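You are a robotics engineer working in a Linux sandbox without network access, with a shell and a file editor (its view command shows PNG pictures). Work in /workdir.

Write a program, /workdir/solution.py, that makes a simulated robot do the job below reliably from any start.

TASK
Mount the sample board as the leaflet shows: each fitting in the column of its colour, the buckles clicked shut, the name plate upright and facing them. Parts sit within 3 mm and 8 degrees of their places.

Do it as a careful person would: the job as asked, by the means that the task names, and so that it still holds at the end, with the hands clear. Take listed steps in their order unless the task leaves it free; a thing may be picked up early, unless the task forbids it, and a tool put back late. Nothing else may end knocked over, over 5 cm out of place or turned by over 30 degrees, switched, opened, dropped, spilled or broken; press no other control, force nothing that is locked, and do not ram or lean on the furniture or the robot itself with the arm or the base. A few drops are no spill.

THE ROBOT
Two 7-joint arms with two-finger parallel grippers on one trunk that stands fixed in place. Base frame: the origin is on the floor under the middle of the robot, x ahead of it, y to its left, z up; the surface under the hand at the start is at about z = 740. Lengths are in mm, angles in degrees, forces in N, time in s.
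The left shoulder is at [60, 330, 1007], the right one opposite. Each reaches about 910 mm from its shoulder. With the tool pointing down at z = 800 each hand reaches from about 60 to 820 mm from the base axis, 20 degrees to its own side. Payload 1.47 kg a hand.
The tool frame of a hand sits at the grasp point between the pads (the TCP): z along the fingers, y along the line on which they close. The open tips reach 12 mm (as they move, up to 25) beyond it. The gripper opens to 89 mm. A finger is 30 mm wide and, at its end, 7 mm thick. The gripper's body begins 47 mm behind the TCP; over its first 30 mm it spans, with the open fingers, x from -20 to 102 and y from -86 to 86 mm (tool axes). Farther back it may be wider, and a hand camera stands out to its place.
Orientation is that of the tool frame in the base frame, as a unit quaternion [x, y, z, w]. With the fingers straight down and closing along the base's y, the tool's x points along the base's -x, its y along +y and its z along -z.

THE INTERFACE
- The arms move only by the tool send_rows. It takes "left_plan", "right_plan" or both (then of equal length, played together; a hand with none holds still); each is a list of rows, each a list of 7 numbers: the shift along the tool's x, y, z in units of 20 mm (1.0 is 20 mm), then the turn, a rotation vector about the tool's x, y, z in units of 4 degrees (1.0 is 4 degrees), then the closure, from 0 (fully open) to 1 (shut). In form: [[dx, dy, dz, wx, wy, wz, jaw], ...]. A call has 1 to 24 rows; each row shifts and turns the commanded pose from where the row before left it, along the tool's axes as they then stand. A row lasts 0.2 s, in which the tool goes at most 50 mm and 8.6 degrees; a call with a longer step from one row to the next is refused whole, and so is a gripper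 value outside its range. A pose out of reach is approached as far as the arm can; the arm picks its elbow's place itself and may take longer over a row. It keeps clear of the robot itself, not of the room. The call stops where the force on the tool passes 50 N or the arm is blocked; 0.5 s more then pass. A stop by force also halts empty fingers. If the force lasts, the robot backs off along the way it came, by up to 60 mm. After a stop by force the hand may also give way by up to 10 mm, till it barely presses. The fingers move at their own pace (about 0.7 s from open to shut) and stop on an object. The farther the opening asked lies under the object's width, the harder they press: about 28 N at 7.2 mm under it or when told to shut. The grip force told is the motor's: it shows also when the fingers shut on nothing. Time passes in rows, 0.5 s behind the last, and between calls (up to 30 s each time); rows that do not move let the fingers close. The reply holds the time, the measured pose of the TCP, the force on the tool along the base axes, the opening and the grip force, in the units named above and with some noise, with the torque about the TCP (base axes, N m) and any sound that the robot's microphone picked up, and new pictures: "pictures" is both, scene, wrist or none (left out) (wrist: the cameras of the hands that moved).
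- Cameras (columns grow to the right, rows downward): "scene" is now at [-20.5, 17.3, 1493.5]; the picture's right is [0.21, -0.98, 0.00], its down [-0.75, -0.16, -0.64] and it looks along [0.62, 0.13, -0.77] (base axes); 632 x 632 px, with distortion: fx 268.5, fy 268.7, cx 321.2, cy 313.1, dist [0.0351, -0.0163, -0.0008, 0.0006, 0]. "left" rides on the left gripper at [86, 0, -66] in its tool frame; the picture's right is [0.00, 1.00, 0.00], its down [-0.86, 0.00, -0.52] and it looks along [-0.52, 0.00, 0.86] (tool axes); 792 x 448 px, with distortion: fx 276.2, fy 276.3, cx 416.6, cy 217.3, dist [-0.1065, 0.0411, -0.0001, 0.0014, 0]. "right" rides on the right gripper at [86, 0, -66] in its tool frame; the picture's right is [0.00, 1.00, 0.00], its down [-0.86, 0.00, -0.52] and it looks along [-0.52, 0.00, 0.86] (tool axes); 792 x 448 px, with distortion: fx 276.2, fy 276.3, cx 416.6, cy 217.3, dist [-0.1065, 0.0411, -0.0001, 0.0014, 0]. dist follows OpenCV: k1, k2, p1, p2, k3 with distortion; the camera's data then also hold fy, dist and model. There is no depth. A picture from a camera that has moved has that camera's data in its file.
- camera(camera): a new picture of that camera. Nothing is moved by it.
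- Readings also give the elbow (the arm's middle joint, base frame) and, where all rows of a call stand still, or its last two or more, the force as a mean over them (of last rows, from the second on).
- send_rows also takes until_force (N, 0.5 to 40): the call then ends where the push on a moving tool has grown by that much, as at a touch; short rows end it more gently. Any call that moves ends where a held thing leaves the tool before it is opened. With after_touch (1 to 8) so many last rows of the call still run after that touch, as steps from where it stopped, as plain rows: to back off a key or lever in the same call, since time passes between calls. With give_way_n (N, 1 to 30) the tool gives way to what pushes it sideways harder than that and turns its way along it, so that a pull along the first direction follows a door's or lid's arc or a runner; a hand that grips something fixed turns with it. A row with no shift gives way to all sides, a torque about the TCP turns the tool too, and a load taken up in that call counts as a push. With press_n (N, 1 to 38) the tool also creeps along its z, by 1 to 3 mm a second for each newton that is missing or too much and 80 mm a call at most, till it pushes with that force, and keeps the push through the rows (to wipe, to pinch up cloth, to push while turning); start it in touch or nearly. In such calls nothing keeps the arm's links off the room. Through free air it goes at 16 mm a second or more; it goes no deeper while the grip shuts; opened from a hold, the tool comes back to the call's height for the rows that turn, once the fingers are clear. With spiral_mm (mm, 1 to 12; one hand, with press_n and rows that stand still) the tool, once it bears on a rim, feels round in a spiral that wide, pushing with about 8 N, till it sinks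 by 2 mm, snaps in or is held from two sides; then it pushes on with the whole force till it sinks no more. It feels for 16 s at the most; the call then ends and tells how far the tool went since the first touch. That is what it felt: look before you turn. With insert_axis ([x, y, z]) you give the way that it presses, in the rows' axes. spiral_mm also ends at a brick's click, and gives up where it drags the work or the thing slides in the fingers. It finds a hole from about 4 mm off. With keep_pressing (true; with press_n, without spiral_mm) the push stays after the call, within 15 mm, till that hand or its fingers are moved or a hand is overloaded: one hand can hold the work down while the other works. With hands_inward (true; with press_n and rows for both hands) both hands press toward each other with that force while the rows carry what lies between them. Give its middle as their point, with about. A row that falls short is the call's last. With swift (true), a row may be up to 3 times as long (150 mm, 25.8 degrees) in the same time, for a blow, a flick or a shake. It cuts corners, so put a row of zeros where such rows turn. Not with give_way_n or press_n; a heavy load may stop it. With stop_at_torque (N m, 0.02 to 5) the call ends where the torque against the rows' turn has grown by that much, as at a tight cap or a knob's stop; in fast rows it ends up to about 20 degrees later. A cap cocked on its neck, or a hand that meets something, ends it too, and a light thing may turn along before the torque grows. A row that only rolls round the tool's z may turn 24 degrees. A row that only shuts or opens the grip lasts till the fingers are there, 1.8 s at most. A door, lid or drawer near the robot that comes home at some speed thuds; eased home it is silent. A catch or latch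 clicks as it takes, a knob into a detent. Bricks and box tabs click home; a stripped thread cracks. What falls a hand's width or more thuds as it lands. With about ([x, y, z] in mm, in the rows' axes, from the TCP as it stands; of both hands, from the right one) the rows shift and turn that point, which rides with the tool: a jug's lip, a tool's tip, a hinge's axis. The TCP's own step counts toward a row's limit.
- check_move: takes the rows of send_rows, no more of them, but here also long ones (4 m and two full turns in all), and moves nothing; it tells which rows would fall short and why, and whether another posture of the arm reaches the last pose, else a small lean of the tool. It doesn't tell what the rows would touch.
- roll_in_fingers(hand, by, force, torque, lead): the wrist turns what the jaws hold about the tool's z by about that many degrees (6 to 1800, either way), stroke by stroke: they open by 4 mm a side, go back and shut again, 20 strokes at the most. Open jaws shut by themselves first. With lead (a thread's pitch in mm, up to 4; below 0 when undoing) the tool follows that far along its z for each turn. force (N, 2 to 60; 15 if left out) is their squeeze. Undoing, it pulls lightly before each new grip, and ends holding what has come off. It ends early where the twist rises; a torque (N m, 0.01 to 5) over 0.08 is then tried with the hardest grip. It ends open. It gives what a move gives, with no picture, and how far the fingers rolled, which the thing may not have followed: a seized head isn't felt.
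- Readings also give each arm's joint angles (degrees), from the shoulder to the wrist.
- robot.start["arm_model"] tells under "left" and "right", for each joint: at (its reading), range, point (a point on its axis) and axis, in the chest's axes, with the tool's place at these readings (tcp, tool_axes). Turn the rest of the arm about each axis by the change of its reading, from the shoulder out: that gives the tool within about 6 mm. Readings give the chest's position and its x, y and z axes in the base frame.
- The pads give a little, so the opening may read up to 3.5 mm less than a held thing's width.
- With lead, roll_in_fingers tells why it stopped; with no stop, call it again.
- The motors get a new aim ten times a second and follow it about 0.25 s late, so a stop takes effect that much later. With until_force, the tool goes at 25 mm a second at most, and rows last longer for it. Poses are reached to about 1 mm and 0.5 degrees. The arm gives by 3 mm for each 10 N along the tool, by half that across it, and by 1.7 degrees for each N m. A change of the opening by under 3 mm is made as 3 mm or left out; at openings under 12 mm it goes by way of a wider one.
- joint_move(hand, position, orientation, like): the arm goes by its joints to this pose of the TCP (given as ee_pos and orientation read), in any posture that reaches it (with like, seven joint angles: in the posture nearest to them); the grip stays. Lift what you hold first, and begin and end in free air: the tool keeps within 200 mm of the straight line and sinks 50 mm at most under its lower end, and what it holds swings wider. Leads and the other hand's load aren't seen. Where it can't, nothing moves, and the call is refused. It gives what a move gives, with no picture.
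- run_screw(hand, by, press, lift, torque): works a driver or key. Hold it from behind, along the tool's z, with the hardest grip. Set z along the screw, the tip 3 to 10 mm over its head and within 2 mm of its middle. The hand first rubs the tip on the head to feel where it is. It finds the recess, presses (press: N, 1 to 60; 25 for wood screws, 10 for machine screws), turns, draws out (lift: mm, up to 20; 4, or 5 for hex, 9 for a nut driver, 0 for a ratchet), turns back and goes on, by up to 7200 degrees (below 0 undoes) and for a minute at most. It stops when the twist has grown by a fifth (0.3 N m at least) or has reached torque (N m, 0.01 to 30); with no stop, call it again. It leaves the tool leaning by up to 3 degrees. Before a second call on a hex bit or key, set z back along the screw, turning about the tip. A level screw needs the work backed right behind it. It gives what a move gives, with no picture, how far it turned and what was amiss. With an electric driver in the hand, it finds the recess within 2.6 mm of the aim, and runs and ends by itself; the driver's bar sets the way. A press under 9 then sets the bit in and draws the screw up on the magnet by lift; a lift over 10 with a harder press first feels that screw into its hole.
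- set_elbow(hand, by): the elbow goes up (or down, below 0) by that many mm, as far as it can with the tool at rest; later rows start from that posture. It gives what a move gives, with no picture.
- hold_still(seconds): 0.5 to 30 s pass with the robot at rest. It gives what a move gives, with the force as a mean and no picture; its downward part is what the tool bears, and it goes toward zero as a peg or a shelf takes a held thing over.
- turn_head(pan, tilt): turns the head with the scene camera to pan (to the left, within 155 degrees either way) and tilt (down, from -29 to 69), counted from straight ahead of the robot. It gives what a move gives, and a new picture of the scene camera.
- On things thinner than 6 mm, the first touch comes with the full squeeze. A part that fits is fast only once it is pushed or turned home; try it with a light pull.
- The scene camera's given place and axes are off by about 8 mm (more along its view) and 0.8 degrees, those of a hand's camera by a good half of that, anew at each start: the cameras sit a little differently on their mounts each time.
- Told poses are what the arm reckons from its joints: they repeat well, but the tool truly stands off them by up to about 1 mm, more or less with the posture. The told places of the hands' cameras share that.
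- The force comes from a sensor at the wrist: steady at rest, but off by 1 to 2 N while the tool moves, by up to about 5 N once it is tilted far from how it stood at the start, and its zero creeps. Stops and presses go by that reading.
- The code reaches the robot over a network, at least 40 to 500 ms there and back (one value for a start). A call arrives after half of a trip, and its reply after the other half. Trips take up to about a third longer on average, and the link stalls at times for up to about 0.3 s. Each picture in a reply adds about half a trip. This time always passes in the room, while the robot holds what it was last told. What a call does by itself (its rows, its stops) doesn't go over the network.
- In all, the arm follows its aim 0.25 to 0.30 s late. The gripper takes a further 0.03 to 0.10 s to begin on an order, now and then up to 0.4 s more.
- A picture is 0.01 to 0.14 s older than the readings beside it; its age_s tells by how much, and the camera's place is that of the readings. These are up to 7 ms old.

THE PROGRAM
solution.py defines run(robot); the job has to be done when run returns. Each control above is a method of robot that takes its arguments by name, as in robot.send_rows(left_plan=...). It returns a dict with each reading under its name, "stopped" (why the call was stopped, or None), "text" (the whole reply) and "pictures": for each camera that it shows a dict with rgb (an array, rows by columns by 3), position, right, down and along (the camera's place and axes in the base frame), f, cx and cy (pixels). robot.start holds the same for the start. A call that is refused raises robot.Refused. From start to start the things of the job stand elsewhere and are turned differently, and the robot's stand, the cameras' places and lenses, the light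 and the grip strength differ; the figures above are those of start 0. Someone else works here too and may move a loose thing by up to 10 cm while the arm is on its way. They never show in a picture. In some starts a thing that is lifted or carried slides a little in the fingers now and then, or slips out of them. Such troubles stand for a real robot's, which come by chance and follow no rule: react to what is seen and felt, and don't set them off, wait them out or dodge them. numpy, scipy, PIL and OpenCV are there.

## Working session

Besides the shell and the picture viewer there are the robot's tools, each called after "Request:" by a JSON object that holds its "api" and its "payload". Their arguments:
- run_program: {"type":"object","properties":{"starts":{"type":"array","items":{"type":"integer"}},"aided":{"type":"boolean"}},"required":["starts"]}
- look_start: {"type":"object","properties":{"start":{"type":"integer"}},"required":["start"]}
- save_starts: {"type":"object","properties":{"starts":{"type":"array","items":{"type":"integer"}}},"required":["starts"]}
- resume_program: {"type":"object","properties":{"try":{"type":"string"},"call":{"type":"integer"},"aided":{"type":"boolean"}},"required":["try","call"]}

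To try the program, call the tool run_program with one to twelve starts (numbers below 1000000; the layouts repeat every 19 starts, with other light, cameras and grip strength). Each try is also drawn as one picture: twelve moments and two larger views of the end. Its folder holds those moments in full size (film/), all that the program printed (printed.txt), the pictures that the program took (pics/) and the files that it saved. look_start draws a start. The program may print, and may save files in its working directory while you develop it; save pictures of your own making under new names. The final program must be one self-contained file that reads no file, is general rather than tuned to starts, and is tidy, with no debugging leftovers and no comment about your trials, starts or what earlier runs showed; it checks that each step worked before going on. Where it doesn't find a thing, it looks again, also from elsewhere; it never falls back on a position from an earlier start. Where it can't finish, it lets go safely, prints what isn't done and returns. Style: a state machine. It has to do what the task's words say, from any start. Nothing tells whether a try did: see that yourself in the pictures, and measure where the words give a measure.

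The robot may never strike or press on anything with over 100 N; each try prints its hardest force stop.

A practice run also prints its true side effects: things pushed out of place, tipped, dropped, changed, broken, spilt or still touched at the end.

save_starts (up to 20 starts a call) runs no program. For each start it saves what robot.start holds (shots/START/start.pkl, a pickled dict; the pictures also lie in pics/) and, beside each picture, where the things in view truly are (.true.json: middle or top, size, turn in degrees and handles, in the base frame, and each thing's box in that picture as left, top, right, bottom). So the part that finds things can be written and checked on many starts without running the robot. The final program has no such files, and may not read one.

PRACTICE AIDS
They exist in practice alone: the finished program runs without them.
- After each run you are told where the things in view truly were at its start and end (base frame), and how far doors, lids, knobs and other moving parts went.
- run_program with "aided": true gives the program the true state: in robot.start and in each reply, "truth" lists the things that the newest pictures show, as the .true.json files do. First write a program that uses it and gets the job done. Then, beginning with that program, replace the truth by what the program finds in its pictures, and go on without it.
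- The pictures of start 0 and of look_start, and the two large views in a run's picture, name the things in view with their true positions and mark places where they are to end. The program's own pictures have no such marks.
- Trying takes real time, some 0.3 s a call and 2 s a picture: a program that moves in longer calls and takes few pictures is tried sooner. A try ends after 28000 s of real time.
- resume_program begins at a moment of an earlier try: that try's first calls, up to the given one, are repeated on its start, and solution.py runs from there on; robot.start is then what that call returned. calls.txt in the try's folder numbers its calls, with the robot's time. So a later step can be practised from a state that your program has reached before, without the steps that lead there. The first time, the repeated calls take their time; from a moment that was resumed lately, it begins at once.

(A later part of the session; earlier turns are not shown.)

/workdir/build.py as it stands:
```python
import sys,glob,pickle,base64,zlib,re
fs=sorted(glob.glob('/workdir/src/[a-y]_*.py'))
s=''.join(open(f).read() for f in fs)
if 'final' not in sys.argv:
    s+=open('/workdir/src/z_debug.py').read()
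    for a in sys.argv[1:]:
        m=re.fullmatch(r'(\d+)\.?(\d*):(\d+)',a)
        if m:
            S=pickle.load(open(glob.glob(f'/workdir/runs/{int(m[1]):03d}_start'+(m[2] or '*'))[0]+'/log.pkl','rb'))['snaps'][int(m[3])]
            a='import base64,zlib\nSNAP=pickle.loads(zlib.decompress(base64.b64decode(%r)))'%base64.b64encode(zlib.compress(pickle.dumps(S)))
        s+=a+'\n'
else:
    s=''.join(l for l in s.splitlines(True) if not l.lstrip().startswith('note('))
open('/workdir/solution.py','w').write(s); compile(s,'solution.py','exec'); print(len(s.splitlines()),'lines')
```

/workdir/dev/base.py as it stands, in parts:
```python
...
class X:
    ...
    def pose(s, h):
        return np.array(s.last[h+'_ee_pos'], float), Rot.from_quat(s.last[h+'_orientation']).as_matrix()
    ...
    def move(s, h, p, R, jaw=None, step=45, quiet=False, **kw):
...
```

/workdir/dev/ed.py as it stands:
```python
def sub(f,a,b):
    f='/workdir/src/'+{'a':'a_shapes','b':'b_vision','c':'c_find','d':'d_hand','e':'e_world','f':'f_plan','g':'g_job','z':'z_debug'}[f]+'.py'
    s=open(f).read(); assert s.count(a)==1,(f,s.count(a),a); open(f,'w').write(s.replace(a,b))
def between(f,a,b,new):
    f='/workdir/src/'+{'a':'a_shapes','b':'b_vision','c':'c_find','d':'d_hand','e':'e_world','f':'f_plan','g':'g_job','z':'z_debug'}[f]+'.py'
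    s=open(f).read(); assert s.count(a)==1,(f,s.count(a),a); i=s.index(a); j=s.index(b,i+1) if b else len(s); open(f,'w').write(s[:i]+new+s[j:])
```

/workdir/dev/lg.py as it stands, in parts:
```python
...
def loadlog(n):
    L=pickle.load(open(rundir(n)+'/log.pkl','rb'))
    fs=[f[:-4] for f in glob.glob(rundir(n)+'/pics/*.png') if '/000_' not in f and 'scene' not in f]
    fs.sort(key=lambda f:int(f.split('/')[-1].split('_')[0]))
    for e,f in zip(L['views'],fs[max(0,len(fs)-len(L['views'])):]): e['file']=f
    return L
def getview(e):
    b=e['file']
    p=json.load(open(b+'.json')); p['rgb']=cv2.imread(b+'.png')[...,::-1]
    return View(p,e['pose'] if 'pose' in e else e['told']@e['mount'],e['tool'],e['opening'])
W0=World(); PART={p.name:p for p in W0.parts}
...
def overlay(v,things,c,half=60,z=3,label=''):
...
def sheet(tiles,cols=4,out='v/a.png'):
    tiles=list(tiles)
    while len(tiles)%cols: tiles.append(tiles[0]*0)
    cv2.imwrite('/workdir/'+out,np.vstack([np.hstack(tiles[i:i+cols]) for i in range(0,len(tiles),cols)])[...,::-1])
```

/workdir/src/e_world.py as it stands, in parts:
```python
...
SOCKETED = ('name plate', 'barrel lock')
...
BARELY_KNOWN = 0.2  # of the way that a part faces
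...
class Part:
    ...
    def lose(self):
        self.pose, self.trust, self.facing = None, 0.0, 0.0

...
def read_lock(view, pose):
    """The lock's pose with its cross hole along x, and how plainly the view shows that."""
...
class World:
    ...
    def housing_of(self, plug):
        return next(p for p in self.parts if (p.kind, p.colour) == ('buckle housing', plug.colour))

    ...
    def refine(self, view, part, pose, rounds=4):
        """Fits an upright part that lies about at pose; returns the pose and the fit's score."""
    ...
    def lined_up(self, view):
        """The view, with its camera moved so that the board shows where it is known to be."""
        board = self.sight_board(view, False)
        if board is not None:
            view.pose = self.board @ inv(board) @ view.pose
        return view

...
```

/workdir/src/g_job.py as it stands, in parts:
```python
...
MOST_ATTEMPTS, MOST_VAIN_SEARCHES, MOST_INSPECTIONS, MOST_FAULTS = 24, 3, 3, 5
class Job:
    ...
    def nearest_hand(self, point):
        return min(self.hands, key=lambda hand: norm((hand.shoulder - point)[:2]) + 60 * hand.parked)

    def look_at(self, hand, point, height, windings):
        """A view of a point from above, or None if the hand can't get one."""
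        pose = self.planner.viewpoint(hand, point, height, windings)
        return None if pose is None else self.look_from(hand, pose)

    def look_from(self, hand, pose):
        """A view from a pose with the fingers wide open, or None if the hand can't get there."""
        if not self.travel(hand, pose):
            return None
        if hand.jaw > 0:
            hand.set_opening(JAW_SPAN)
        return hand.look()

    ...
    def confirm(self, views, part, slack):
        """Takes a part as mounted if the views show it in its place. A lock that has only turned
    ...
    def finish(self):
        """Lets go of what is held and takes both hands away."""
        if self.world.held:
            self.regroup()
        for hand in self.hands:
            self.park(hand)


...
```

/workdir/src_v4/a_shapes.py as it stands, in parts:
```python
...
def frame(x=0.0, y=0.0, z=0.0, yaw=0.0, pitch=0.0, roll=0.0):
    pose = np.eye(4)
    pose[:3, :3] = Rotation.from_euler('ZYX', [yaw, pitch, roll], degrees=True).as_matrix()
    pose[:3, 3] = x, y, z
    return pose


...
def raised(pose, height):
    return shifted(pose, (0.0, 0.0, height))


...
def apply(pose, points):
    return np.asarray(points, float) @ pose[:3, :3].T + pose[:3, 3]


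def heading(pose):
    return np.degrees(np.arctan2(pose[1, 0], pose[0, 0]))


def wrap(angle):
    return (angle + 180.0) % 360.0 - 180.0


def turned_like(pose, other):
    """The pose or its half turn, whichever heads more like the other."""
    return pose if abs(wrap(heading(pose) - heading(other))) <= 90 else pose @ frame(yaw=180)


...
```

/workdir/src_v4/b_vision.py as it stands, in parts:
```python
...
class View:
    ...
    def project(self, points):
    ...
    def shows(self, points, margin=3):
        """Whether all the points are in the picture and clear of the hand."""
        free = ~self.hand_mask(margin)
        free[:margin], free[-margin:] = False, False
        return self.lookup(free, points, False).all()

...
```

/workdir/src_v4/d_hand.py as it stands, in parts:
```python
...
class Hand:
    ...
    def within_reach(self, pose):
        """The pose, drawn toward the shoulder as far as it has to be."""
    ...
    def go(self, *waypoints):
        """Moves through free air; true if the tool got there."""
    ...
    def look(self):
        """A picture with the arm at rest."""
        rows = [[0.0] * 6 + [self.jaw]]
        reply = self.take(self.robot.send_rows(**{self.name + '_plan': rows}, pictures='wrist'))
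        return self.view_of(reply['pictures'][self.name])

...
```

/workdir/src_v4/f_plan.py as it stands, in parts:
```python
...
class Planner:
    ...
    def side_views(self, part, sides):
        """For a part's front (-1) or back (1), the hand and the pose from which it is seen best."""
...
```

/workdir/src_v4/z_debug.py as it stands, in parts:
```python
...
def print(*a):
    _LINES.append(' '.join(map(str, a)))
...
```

```bash
cd /workdir && sed -n 170,189p runs/050_start731/log.txt; cat > dev/t731.py <<'EOF'
exec(open('/workdir/dev/lg.py').read())
L=loadlog('50.731')
P=PART['orange barrel lock']
tiles=[]
for e in [e for e in L['views'] if 304<e['call']]:
    v=getview(e); pose=e['parts']['orange barrel lock'][0]
    if pose is None: pose=frame(415.99,24.73,754.9,-11.25)
    if not v.shows(apply(pose,P.shape.points)): continue
    W0.board=e['board']
    p2,sc=W0.refine(v,P,pose,6)
    r,pl=read_lock(v,p2)
    sight=v.pose[:3,3]-p2[:3,3]
    if pl>0.1:
        print(e['call'],e['state'],'read %.1f'%wrap(heading(turned_like(r,pose))),'plain %.2f'%pl,'known %.1f'%heading(pose),'toward %.0f'%np.degrees(np.arctan2(sight[1],sight[0])),'board %.1f'%heading(e['board']), 'score %.2f'%sc)
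        if len(tiles)<12: tiles.append(overlay(v,[],v.project(apply(p2,P.shape.middle)),half=30,z=5,label=str(e['call'])))
sheet(tiles,4)
EOF
python dev/t731.py
```

```text
[295-301] t=505 cpu=0.1 carry orange barrel lock right J=[33, 16, 5, 135, 76, 26, 59]
[301-304] t=509 cpu=0.0 set_down orange barrel lock right J=[33, 12, 5, 136, 72, 27, 64]
    pinned orange barrel lock [414.78  19.72 764.  ] 0.916 455.902 [415.99  24.73 754.9   -0.61  -1.15 -11.25]
[304-312] t=524 cpu=3.0 search orange barrel lock right J=[45, 17, -2, 114, 1, 49, 42]
    track orange barrel lock [-0.29  0.37  0.    0.    0.    0.  ] 0.934 0.955
[312-315] t=533 cpu=0.3 approach orange barrel lock right J=[40, 15, 5, 120, -2, 45, -123]
    plan mounts cost 0.487 gripyaw 0 pitch 0 open 28.0 facing 1.04 [415.41  25.29 756.     0.     0.    -9.61]
    grasped 16.0 16 [-0.08 -0.47 -0.   -0.    0.    0.  ] [-0.24 -0.52 -0.02  0.1  -0.12 -0.03] [-0.5 -0.1  0.7]
[315-318] t=538 cpu=0.0 grasp orange barrel lock right J=[42, 21, 3, 121, -2, 38, -124]
    board [ 0.64 -0.24  0.39 -0.16 -0.1   0.03] 0.87
[318-323] t=544 cpu=0.1 carry orange barrel lock right J=[40, 58, 3, 56, -3, 66, -137]
    seated (0, 0) [ 0.09  0.32 -0.33 -0.08 -0.03 -0.24] [-0.6 -0.2  1. ] 16.0
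[323-327] t=550 cpu=0.0 seat orange barrel lock right J=[40, 58, 3, 54, -3, 68, -137]
    board [ 0.49 -0.1   0.1  -0.02 -0.09  0.03] 0.903
    board [ 0.55 -0.32  0.33 -0.05 -0.07  0.03] 0.914
    track orange barrel lock [-0.36  0.23  0.    0.    0.    0.  ] 0.825 0.963
    track orange barrel lock [-0.38 -0.2   0.    0.    0.    0.  ] 0.847 0.992
    confirm orange barrel lock [True, True] [0.74 1.69] 0.872
[327-333] t=556 cpu=0.6 verify orange barrel lock right J=[43, 48, 1, 64, -1, 68, -136]
    track white cord end [-0.12  0.25  0.    0.    0.    0.  ] 0.985 0.957
308 search read -11.2 plain 0.60 known -11.2 toward 179 board 0.1 score 0.93
312 search read -9.8 plain 0.60 known -11.2 toward -0 board 0.1 score 0.89
315 approach read -7.2 plain 0.60 known -10.8 toward 169 board 0.1 score 0.93
329 verify read -2.0 plain 0.60 known 0.1 toward 180 board 0.1 score 0.83
333 verify read -0.7 plain 0.60 known 0.1 toward 180 board 0.1 score 0.86
349 search read -27.1 plain 0.18 known -1.6 toward -90 board 0.1 score 0.74
353 search read -1.2 plain 0.18 known -1.6 toward -58 board 0.1 score 0.83
374 search read -0.5 plain 0.18 known -1.6 toward 130 board 0.1 score 0.88
376 search read 0.6 plain 0.60 known -1.6 toward -30 board 0.1 score 0.80
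396 search read -8.2 plain 0.18 known -1.6 toward 115 board 0.1 score 0.87
398 search read 1.0 plain 0.60 known -1.6 toward 38 board 0.1 score 0.74
417 verify read 11.5 plain 0.18 known -1.6 toward -108 board 0.1 score 0.84
445 approach read -2.7 plain 0.18 known -1.6 toward -58 board 0.1 score 0.81
453 carry read 3.2 plain 0.18 known -1.6 toward -118 board 0.1 score 0.81
459 verify read 2.1 plain 0.18 known -1.6 toward -118 board 0.1 score 0.79
490 carry read -1.8 plain 0.60 known -1.6 toward -166 board 0.1 score 0.79
496 verify read -4.4 plain 0.60 known -1.6 toward -166 board 0.1 score 0.84
519 search read -0.8 plain 0.60 known -1.6 toward 38 board 0.1 score 0.84
538 verify read 1.5 plain 0.18 known -1.6 toward -123 board 0.1 score 0.83
556 search read -3.2 plain 0.18 known -1.6 toward -56 board 0.1 score 0.84
572 carry read 0.2 plain 0.60 known -1.6 toward -141 board 0.1 score 0.85
578 verify read -0.5 plain 0.60 known -1.6 toward -142 board 0.1 score 0.83
595 search read 0.3 plain 0.18 known -1.6 toward -130 board 0.1 score 0.83
599 search read -1.3 plain 0.60 known -1.6 toward 22 board 0.1 score 0.85
616 search read -8.4 plain 0.18 known -1.6 toward 115 board 0.1 score 0.88
618 search read -1.3 plain 0.60 known -1.6 toward -20 board 0.1 score 0.78
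622 search read -1.3 plain 0.60 known -1.6 toward 32 board 0.1 score 0.82
627 approach read -1.5 plain 0.60 known -1.6 toward -7 board 0.1 score 0.75
686 verify read -2.7 plain 0.18 known -1.6 toward -129 board 0.1 score 0.86
742 search read -3.4 plain 0.18 known -1.6 toward -142 board 0.1 score 0.84
744 search read 1.1 plain 0.60 known -1.6 toward -22 board 0.1 score 0.84
746 search read -1.5 plain 0.60 known -1.6 toward 37 board 0.1 score 0.84
765 search read 0.3 plain 0.60 known -1.6 toward -37 board 0.1 score 0.78
769 search read -1.3 plain 0.60 known -1.6 toward 30 board 0.1 score 0.74
828 search read -4.5 plain 0.18 known -1.6 toward -64 board 0.1 score 0.77
866 search read -1.2 plain 0.60 known -1.6 toward 169 board 0.1 score 0.83
873 approach read -4.0 plain 0.60 known -1.6 toward -159 board 0.1 score 0.83
904 search read -3.0 plain 0.60 known -1.6 toward 156 board 0.1 score 0.90
908 search read 0.0 plain 0.60 known -1.6 toward 16 board 0.1 score 0.82
911 approach read -4.2 plain 0.18 known -1.6 toward 44 board 0.1 score 0.84
925 verify read -2.1 plain 0.60 known -1.6 toward -176 board 0.1 score 0.85
947 search read -6.0 plain 0.60 known -1.6 toward 21 board 0.1 score 0.70
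966 search read -7.6 plain 0.60 known -1.6 toward 7 board 0.1 score 0.79
968 search read -0.8 plain 0.18 known -1.6 toward 58 board 0.1 score 0.82
971 approach read -24.0 plain 0.18 known -1.6 toward 93 board 0.1 score 0.82
1090 search read -3.9 plain 0.50 known -1.6 toward -146 board 0.1 score 0.82
1098 search read -9.0 plain 0.60 known -1.6 toward -164 board 0.1 score 0.84
1102 search read 4.1 plain 0.18 known -1.6 toward -116 board 0.1 score 0.86
1106 search read -5.8 plain 0.54 known -1.6 toward -165 board 0.1 score 0.89
1109 search read 4.3 plain 0.15 known -1.6 toward -119 board 0.1 score 0.81
1118 search read -8.2 plain 0.53 known -1.6 toward 170 board 0.1 score 0.90
1121 search read -8.7 plain 0.13 known -1.6 toward -129 board 0.1 score 0.86
1125 search read -6.4 plain 0.60 known -1.6 toward 175 board 0.1 score 0.83
1129 search read 5.2 plain 0.18 known -1.6 toward -116 board 0.1 score 0.73
1138 search read -10.5 plain 0.53 known -1.6 toward 140 board 0.1 score 0.86
1220 verify read -9.3 plain 0.60 known -1.6 toward 156 board 0.1 score 0.81
1227 inspect read 9.9 plain 0.18 known -1.6 toward -107 board 0.1 score 0.75
```

View /workdir/v/a.png

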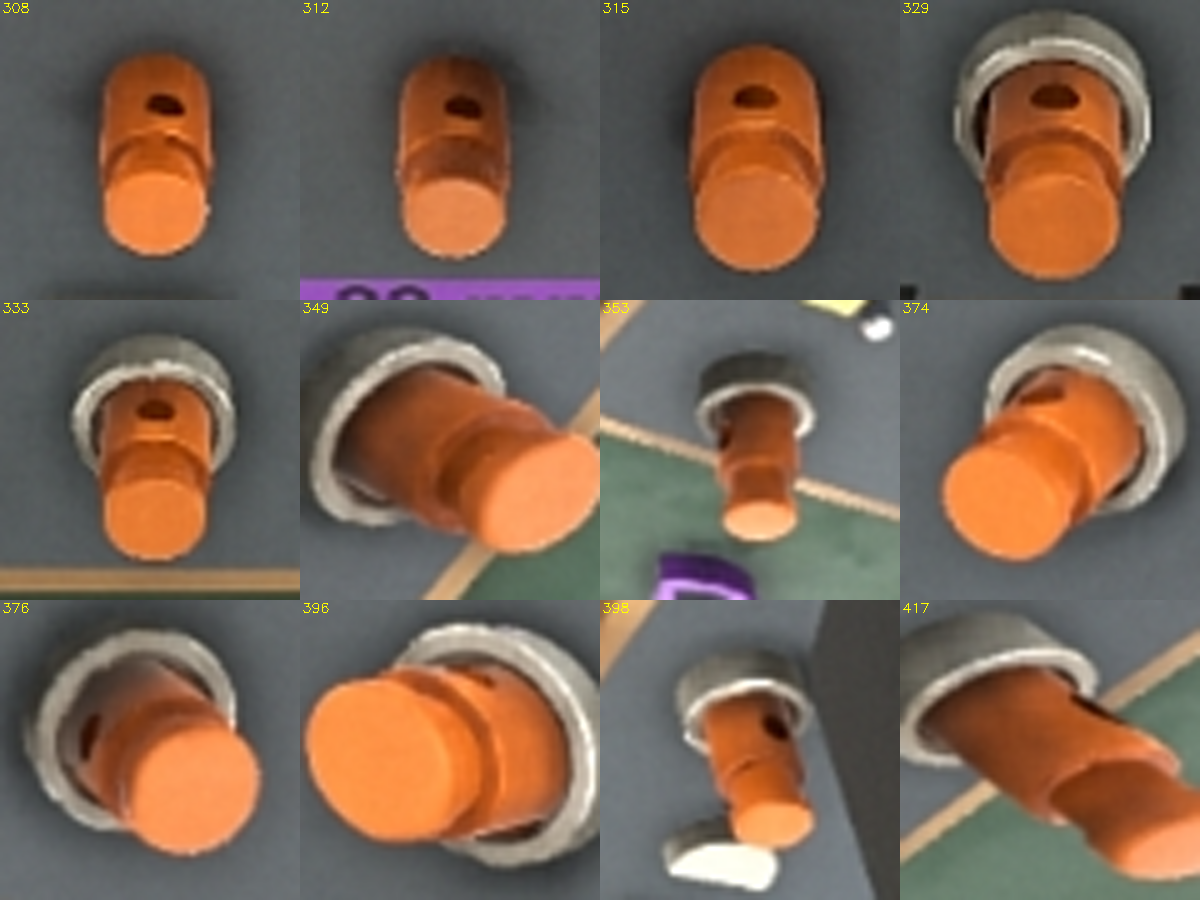

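```bash
cd /workdir && grep -n -A14 "^\[9[12][0-9]-92[5-9]" runs/050_start731/log.txt | head -50
```

```text
519:[923-925] t=1634 cpu=0.3 verify orange buckle housing left J=[29, 6, 0, 135, 0, 38, -151]
520-    track white buckle prong [-0.3  -0.54  0.    0.    0.    0.79] 0.971 0.899
521:[925-929] t=1640 cpu=0.2 approach white buckle prong left J=[15, -20, 0, 159, 0, 40, -18]
522-    plan mounts cost 2.671 gripyaw 180 pitch 0 open 60.0 facing 0.0 [379.42 237.04 740.     0.     0.   -31.5 ]
523-    grasped 46.0 46.0 [ 0.18  0.29 -0.   -0.   -0.   -0.08] [ 0.13  0.44 -0.33 -0.08  0.14 -0.08] [-0.7  0.7 -1.1]
524-[929-932] t=1646 cpu=0.0 grasp white buckle prong left J=[14, -3, 0, 162, 0, 21, -17]
525-INJECTED white buckle prong [680.5  143.3  788.39] 10.04220111914074 leaflet
526-[932-937] t=1654 cpu=0.1 carry white buckle prong left J=[15, 46, 3, 79, -3, 54, -137]
527-The white buckle prong slipped out of the fingers.
528-[937-937] t=1654 cpu=0.0 dropped white buckle prong left J=[15, 46, 3, 79, -3, 54, -137]
529-    pinned white buckle prong [644.01 134.37 748.  ] 0.958 1147.123 [ 633.82  133.85  748.4   -29.62   -1.82 -169.27]
530-[937-947] t=1668 cpu=5.4 search white buckle prong left J=[15, 45, -1, 69, 1, 66, 54]
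531-[947-950] t=1681 cpu=0.8 approach white buckle prong left J=[18, 36, 0, 87, 0, 57, -154]
532-    plan RELAY [637.96 235.02 748.91] cost 1.52 gripyaw 15 pitch 0 open 62.05 facing 0.0 [ 633.82  133.85  748.4   -29.62   -1.82 -169.27]
533-    grasped 48.0 48.05 [-0.04  0.26  0.   -0.    0.    0.  ] [ 0.26  0.22 -0.81  0.13 -0.22 -0.21] [-0.3  0.7 -1.1]
534-[950-953] t=1687 cpu=0.0 grasp white buckle prong left J=[18, 43, 0, 90, -1, 47, -153]
535-[953-957] t=1692 cpu=0.0 carry white buckle prong left J=[7, 39, 3, 96, -3, 45, -169]
```

```bash
cd /workdir && python - <<'EOF'
exec(open('dev/ed.py').read())
between('g','    def verify(self):','    def finish(self):','''    def front_views(self, part):
        views = [self.look_from(*way) for way in self.planner.side_views(part, (-1,))]
        return [self.world.lined_up(view) for view in views if view is not None]

    def verify(self):
        """Looks whether the part sits in its place; at the plate and the locks also from the front."""
        part, hand, world = self.part, self.move.hand, self.world
        hand.go(hand.within_reach(raised(hand.aim, 20)))
        views = [world.lined_up(hand.look())]
        if part.kind in SOCKETED:
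            views += self.front_views(part)
        if part.clicked:
            part.mounted = True
            self.confirm(views, world.housing_of(part), 1.0)
        elif not self.confirm(views, part, 1.0):
            part.lose()
        return self.choose

    def inspect(self):
        """Looks over the whole board once more, and at each lock, which a touch can turn, from the front."""
        world = self.world
        self.inspections += 1
        if self.inspections > MOST_INSPECTIONS:
            return self.finish
        for side in (-1, 1):
            point = apply(world.board, (-10, 50 * side, 0))
            view = self.look_at(self.nearest_hand(point), point, 890, (175, 95, 255, 15))
            if view is not None:
                views = [world.lined_up(view)]
                for part in world.parts:
                    if part.mounted and not part.clicked and side * part.place[1, 3] >= 0:
                        self.confirm(views, part, 1.3)
        for part in world.parts:
            if part.mounted and part.kind == 'barrel lock':
                part.facing = BARELY_KNOWN
                self.confirm(self.front_views(part), part, 1.3)
        return self.finish if all(part.mounted for part in world.parts) else self.choose

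''')
EOF
python - <<'EOF'
import pickle
for r in ('731','725'):
    L=pickle.load(open(f'/workdir/runs/050_start{r}/log.pkl','rb')); print(r,sorted(L['snaps'])[-8:])
EOF
cd /workdir; python build.py "50.725:525"; tail -3 runs/050_start725/calls.txt; tail -12 runs/050_start731/log.txt | cut -c1-120; tail -3 runs/050_start731/calls.txt
```

```text
731 [1041, 1068, 1080, 1164, 1170, 1184, 1192, 1220]
725 [455, 463, 475, 485, 495, 505, 515, 525]
2670 lines
524 1087.9 s joint_move
525 1088.9 s send_rows
526 1097.7 s joint_move
    track orange strap ring [ 0.14  0.32  0.    0.    0.   -0.37] 0.952 0.964
    confirm orange strap ring [True] [0.2 0.2] 0.0
    track purple strap slider [ 0.18 -0.01  0.    0.    0.    0.31] 0.897 0.947
    confirm purple strap slider [True] [0.89 0.16] 0.0
    track orange strap slider [0.08 0.45 0.   0.   0.   1.15] 0.905 0.965
    confirm orange strap slider [True] [0.53 0.69] 0.0
    track purple buckle housing [ 0.12 -0.01  0.    0.    0.   -0.1 ] 0.973 0.998
    confirm purple buckle housing [True] [0.63 0.24] 0.0
    track orange buckle housing [-0.05  0.16  0.    0.    0.   -0.31] 0.957 0.996
    confirm orange buckle housing [True] [0.94 0.18] 0.0
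[1220-1227] t=2258 cpu=1.4 inspect orange buckle prong right J=[-13, -43, -2, 156, -2, 68, -159]
[1227-1228] t=2263 cpu=0.0 finish orange buckle prong right J=[-13, -43, -2, 156, -2, 68, -159]
1225 2257.4 s joint_move
1226 2258.2 s send_rows
1227 2262.7 s joint_move
```

Request:
{"api": "resume_program", "payload": {"try": "050_start725", "call": 525}}

```text
start 725: the program ran to its end; ended at 1756 s after 360 calls; force stops 0; side effects: none; picture: runs/051_start725/film.png
truly, at the start (base frame, mm): orange buckle housing middle [594.0, 296.0, 746.0], turned -117.0 degrees; orange strap slider middle [514.0, 393.0, 744.0], turned 155.0 degrees; orange strap ring middle [553.0, 235.0, 744.0], turned -101.0 degrees; orange barrel lock middle [384.0, -487.0, 755.0], turned -22.0 degrees; orange cord end middle [788.0, -341.0, 749.0], turned -52.0 degrees; purple buckle housing middle [576.0, -188.0, 746.0], turned -84.0 degrees; purple strap slider middle [431.0, 510.0, 744.0], turned 88.0 degrees; purple strap ring middle [712.0, 409.0, 744.0], turned 103.0 degrees; purple barrel lock middle [637.0, -448.0, 755.0], turned -127.0 degrees; purple cord end middle [375.0, -87.0, 749.0], turned -165.0 degrees; white buckle housing middle [412.0, 363.0, 746.0], turned -106.0 degrees; white strap slider middle [399.0, -362.0, 744.0], turned 83.0 degrees; white strap ring middle [360.0, 104.0, 744.0], turned 87.0 degrees; white barrel lock middle [492.0, -373.0, 755.0], turned 45.0 degrees; white cord end middle [717.0, 342.0, 749.0], turned -79.0 degrees; name plate middle [625.0, -277.0, 756.0], turned 42.0 degrees
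truly, at the end (base frame, mm): orange buckle housing middle [493.0, 116.0, 762.0], turned -90.0 degrees; orange strap slider middle [545.0, 116.0, 760.0], turned 90.0 degrees; orange strap ring middle [584.0, 115.0, 760.0], turned -90.0 degrees; orange barrel lock middle [630.0, 138.0, 771.0], turned -88.0 degrees; orange cord end middle [630.0, 94.0, 765.0], turned -22.0 degrees; purple buckle housing middle [493.0, 20.0, 762.0], turned -90.0 degrees; purple strap slider middle [545.0, 21.0, 760.0], turned -89.0 degrees; purple strap ring middle [586.0, 20.0, 760.0], turned -90.0 degrees; purple barrel lock middle [630.0, 43.0, 771.0], turned 90.0 degrees; purple cord end middle [631.0, -1.0, 765.0], turned 125.0 degrees; white buckle housing middle [493.0, -75.0, 762.0], turned -90.0 degrees; white strap slider middle [544.0, -74.0, 760.0], turned -90.0 degrees; white strap ring middle [587.0, -74.0, 760.0], turned -90.0 degrees; white barrel lock middle [630.0, -52.0, 771.0], turned 89.0 degrees; white cord end middle [631.0, -96.0, 765.0], turned -127.0 degrees; name plate middle [658.0, 21.0, 773.0], turned -89.0 degrees
unmounted: [] snaps 3
```

```bash
cd /workdir && head -30 runs/051_start725/log.txt | cut -c1-150; tail -22 runs/051_start725/log.txt | cut -c1-150; python build.py "50.731:1220"
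```

```text
[525-525] t=1089 cpu=2.1 approach purple cord end left J=[-12, -43, -3, 156, -2, 68, -158]
[525-525] t=1089 cpu=3.6 drag purple cord end left J=[-12, -43, -3, 156, -2, 68, -158]
    pinned purple cord end [ 715.02 -108.99  748.  ] 0.962 266.785 [ 724.   -110.62  749.61 -134.06    9.15  108.71]
[525-535] t=1118 cpu=2.8 search purple cord end left J=[-12, -43, -3, 156, -2, 68, -158]
[535-538] t=1132 cpu=2.7 approach purple cord end right J=[18, 52, 1, 59, -1, 69, -151]
    plan RELAY [ 694.29 -184.99  749.75] cost 36.533 gripyaw 345 pitch 0 open 27.792 facing 0.0 [ 724.   -110.62  749.61 -134.06    9.15  108.71]
    grasped 15.7 15.792 [ 0.03  0.2  -0.    0.    0.    0.  ] [-0.04  0.26 -0.9  -0.13 -0.22 -0.06] [ 0.6 -0.5 -0.1]
[538-541] t=1138 cpu=0.0 grasp purple cord end right J=[19, 58, 0, 63, 0, 59, -151]
[541-545] t=1144 cpu=0.0 carry purple cord end right J=[12, 45, 1, 84, -1, 50, -166]
[545-548] t=1149 cpu=0.0 set_down purple cord end right J=[12, 43, 1, 84, -1, 52, -166]
    pinned purple cord end [ 685.02 -185.81  748.  ] 0.962 271.743 [ 694.54 -185.19  749.39  133.87   -7.3  -112.01]
[548-558] t=1165 cpu=2.6 search purple cord end right J=[11, 37, 0, 83, 0, 60, 110]
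[558-559] t=1173 cpu=1.1 approach purple cord end right J=[10, 26, 4, 113, -142, 17, 148]
    plan RELAY [ 670.   -201.67  745.74] cost 6.662 gripyaw 180 pitch 55 open 27.674 facing 0.0 [ 694.54 -185.19  749.39  133.87   -7.3  -112.01]
    grasped 14.3 15.674 [-0.01  0.47 -0.    0.    0.   -0.  ] [-0.15  0.47  0.66 -0.02 -0.18  0.02] [ 0.5  0.  -0.1]
[559-562] t=1178 cpu=0.0 grasp purple cord end right J=[6, 36, 8, 112, -150, 26, 155]
[562-568] t=1188 cpu=0.1 carry purple cord end right J=[-1, 45, 1, 89, 43, 55, 62]
[568-571] t=1193 cpu=0.0 set_down purple cord end right J=[-1, 43, 1, 89, 42, 57, 63]
    pinned purple cord end [ 669.85 -203.76  748.  ] 0.964 242.914 [ 669.67 -204.38  739.73    0.06    0.39   -1.42]
[571-581] t=1210 cpu=2.7 search purple cord end right J=[11, 32, -1, 91, 1, 57, 129]
    track purple cord end [0.19 0.09 0.   0.   0.   0.  ] 0.971 0.995
[581-584] t=1221 cpu=0.2 approach purple cord end right J=[9, 37, 3, 86, -2, 58, -150]
    plan mounts cost 3.914 gripyaw 345 pitch 0 open 27.7 facing 0.0 [ 669.92 -204.3   740.      0.      0.     -1.42]
    grasped 15.7 15.7 [-0.05 -0.18  0.   -0.    0.   -0.  ] [ 0.57 -0.24  0.3  -0.21  0.15 -0.13] [ 0.7  0.1 -0.2]
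[584-587] t=1227 cpu=0.0 grasp purple cord end right J=[10, 44, 2, 88, -2, 49, -151]
    board [-0.29 -0.15 -0.08 -0.18 -0.07  0.15] 0.891
[587-592] t=1234 cpu=0.1 carry purple cord end right J=[28, 48, 3, 75, -2, 58, -149]
    seated (0, 0) [ 0.15  0.2  -0.5  -0.15  0.1   0.23] [ 0.7 -0.2  0.6] 15.7
[592-596] t=1242 cpu=0.0 seat purple cord end right J=[28, 47, 3, 74, -3, 59, -148]
    board [-0.33 -0.18 -0.23 -0.16 -0.02  0.21] 0.909
    confirm purple strap ring [True] [0.5  0.19] 0.0
    track orange strap ring [-0.17  0.29  0.    0.    0.    0.6 ] 0.927 0.936
    confirm orange strap ring [True] [0.43 0.66] 0.0
    track purple strap slider [0.21 0.05 0.   0.   0.   0.42] 0.892 0.962
    confirm purple strap slider [True] [0.61 0.52] 0.0
    track orange strap slider [0.32 0.23 0.   0.   0.   0.26] 0.912 0.962
    confirm orange strap slider [True] [0.85 0.18] 0.0
    track purple buckle housing [ 0.15 -0.04  0.    0.    0.   -0.08] 0.969 0.998
    confirm purple buckle housing [True] [0.58 0.  ] 0.0
    track orange buckle housing [-0.04  0.32  0.    0.    0.   -0.55] 0.952 0.984
    confirm orange buckle housing [True] [0.8  0.37] 0.0
    board [-0.07  0.39  0.15 -0.07 -0.04  0.14] 0.989
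    track white barrel lock [ 0.18 -0.15  0.    0.    0.    0.  ] 0.913 0.89
    confirm white barrel lock [True] [0.38 1.38] 0.632
    board [ 0.21  0.12 -0.05 -0.08 -0.07  0.21] 0.989
    track purple barrel lock [0.13 0.06 0.   0.   0.   0.  ] 0.821 0.874
    confirm purple barrel lock [True] [0.48 0.24] 0.632
    board [ 0.26  0.02 -0.03 -0.09 -0.02  0.11] 1.0
    track orange barrel lock [ 0.19 -0.31  0.    0.    0.    0.  ] 0.833 0.966
    confirm orange barrel lock [True] [0.59 1.08] 0.632
[870-884] t=1753 cpu=2.7 inspect orange buckle prong right J=[-13, -43, -2, 156, -2, 67, -158]
[884-885] t=1756 cpu=0.0 finish orange buckle prong right J=[-13, -43, -2, 156, -2, 67, -158]
2670 lines
```

Request:
{"api": "resume_program", "payload": {"try": "050_start731", "call": 1220}}

```text
start 731: the program ran to its end; ended at 2318 s after 46 calls; force stops 0; side effects: none; picture: runs/052_start731/film.png
truly, at the start (base frame, mm): orange buckle housing middle [501.0, 436.0, 746.0], turned -81.0 degrees; orange strap slider middle [541.0, 374.0, 744.0], turned 80.0 degrees; orange strap ring middle [344.0, 527.0, 744.0], turned -101.0 degrees; orange barrel lock middle [366.0, -376.0, 755.0], turned -84.0 degrees; orange cord end middle [371.0, -226.0, 749.0], turned -28.0 degrees; purple buckle housing middle [548.0, -230.0, 746.0], turned -129.0 degrees; purple strap slider middle [473.0, 376.0, 744.0], turned -3.0 degrees; purple strap ring middle [527.0, 249.0, 744.0], turned 116.0 degrees; purple barrel lock middle [603.0, -344.0, 755.0], turned -127.0 degrees; purple cord end middle [351.0, -177.0, 749.0], turned 177.0 degrees; white buckle housing middle [372.0, 371.0, 746.0], turned -124.0 degrees; white strap slider middle [425.0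, -478.0, 744.0], turned -45.0 degrees; white strap ring middle [534.0, 306.0, 744.0], turned 176.0 degrees; white barrel lock middle [502.0, -360.0, 755.0], turned -89.0 degrees; white cord end middle [305.0, 290.0, 749.0], turned 114.0 degrees; name plate middle [443.0, -176.0, 756.0], turned 165.0 degrees
truly, at the end (base frame, mm): orange buckle housing middle [442.0, 116.0, 762.0], turned -90.0 degrees; orange strap slider middle [494.0, 115.0, 760.0], turned 90.0 degrees; orange strap ring middle [534.0, 115.0, 760.0], turned -90.0 degrees; orange barrel lock middle [580.0, 138.0, 771.0], turned 92.0 degrees; orange cord end middle [580.0, 94.0, 765.0], turned -16.0 degrees; purple buckle housing middle [443.0, 20.0, 762.0], turned -90.0 degrees; purple strap slider middle [495.0, 20.0, 760.0], turned 90.0 degrees; purple strap ring middle [536.0, 21.0, 760.0], turned -91.0 degrees; purple barrel lock middle [580.0, 43.0, 771.0], turned -88.0 degrees; purple cord end middle [580.0, -1.0, 765.0], turned 98.0 degrees; white buckle housing middle [443.0, -75.0, 762.0], turned -90.0 degrees; white strap slider middle [494.0, -74.0, 760.0], turned 90.0 degrees; white strap ring middle [537.0, -75.0, 760.0], turned -90.0 degrees; white barrel lock middle [580.0, -53.0, 771.0], turned 92.0 degrees; white cord end middle [580.0, -96.0, 765.0], turned 147.0 degrees; name plate middle [608.0, 20.0, 773.0], turned -90.0 degrees
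unmounted: [] snaps 0
```

```bash
cd /workdir && python build.py final && awk 'length>110{print FILENAME": "FNR": "length}' solution.py; grep -n "note(\|INJECT\|pickle\|open(\|truth\|debug" solution.py; python - <<'EOF'
import ast,re,collections
s=open('/workdir/solution.py').read(); t=ast.parse(s)
names=[]
for n in ast.walk(t):
    if isinstance(n,(ast.FunctionDef,ast.ClassDef)): names.append(n.name)
for n in t.body:
    if isinstance(n,ast.Assign):
        for x in ast.walk(n.targets[0]):
            if isinstance(x,ast.Name): names.append(x.id)
    if isinstance(n,(ast.Import,ast.ImportFrom)): names+= [a.asname or a.name for a in n.names]
for n in set(names):
    if len(re.findall(r'\b'+n+r'\b',s))<2: print('unused',n)
attrs=collections.Counter(x.attr for x in ast.walk(t) if isinstance(x,ast.Attribute) and isinstance(x.ctx,ast.Load))
print('attrs never read',{x.attr for x in ast.walk(t) if isinstance(x,ast.Attribute) and isinstance(x.ctx,ast.Store) and not attrs[x.attr]})
for f in ast.walk(t):
    if isinstance(f,ast.FunctionDef):
        st={x.id for x in ast.walk(f) if isinstance(x,ast.Name) and isinstance(x.ctx,ast.Store)}|{a.arg for a in f.args.args}
        ld={x.id for x in ast.walk(f) if isinstance(x,ast.Name) and isinstance(x.ctx,ast.Load)}
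        if st-ld-{'_','self'}: print(f.name,st-ld)
EOF
sed -n 1,40p solution.py; cp solution.py final_solution2.py; md5sum solution.py; rm -rf src_v5; cp -r src src_v5
```

```text
2576 lines
unused linear_sum_assignment
attrs never read {'area'}
"""Mounts the sample board in the leaflet's order.

Lengths are in mm and angles in degrees; poses are 4x4 matrices, in the base
frame unless named otherwise. The board's frame lies in the middle of its top,
x from the labels to the name plate. A part's frame lies in the middle of its
underside and has the board's axes once the part is mounted.
"""
import copy
import itertools

import cv2
import numpy as np
from scipy.ndimage import gaussian_filter1d, map_coordinates
from scipy.optimize import least_squares, linear_sum_assignment
from scipy.spatial import cKDTree
from scipy.spatial.transform import Rotation

inv = np.linalg.inv
norm = np.linalg.norm


# ---------------------------------------------------------------- poses

def frame(x=0.0, y=0.0, z=0.0, yaw=0.0, pitch=0.0, roll=0.0):
    pose = np.eye(4)
    pose[:3, :3] = Rotation.from_euler('ZYX', [yaw, pitch, roll], degrees=True).as_matrix()
    pose[:3, 3] = x, y, z
    return pose


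def from_twist(twist):
    """The pose of a shift and a rotation vector."""
    pose = np.eye(4)
    pose[:3, :3] = cv2.Rodrigues(np.radians(np.asarray(twist[3:], float)))[0]
    pose[:3, 3] = twist[:3]
    return pose


def to_twist(pose):
    return np.r_[pose[:3, 3], Rotation.from_matrix(pose[:3, :3]).as_rotvec(degrees=True)]
4e7e5ea4b96672b098d30bb26a9a4f76  solution.py
```

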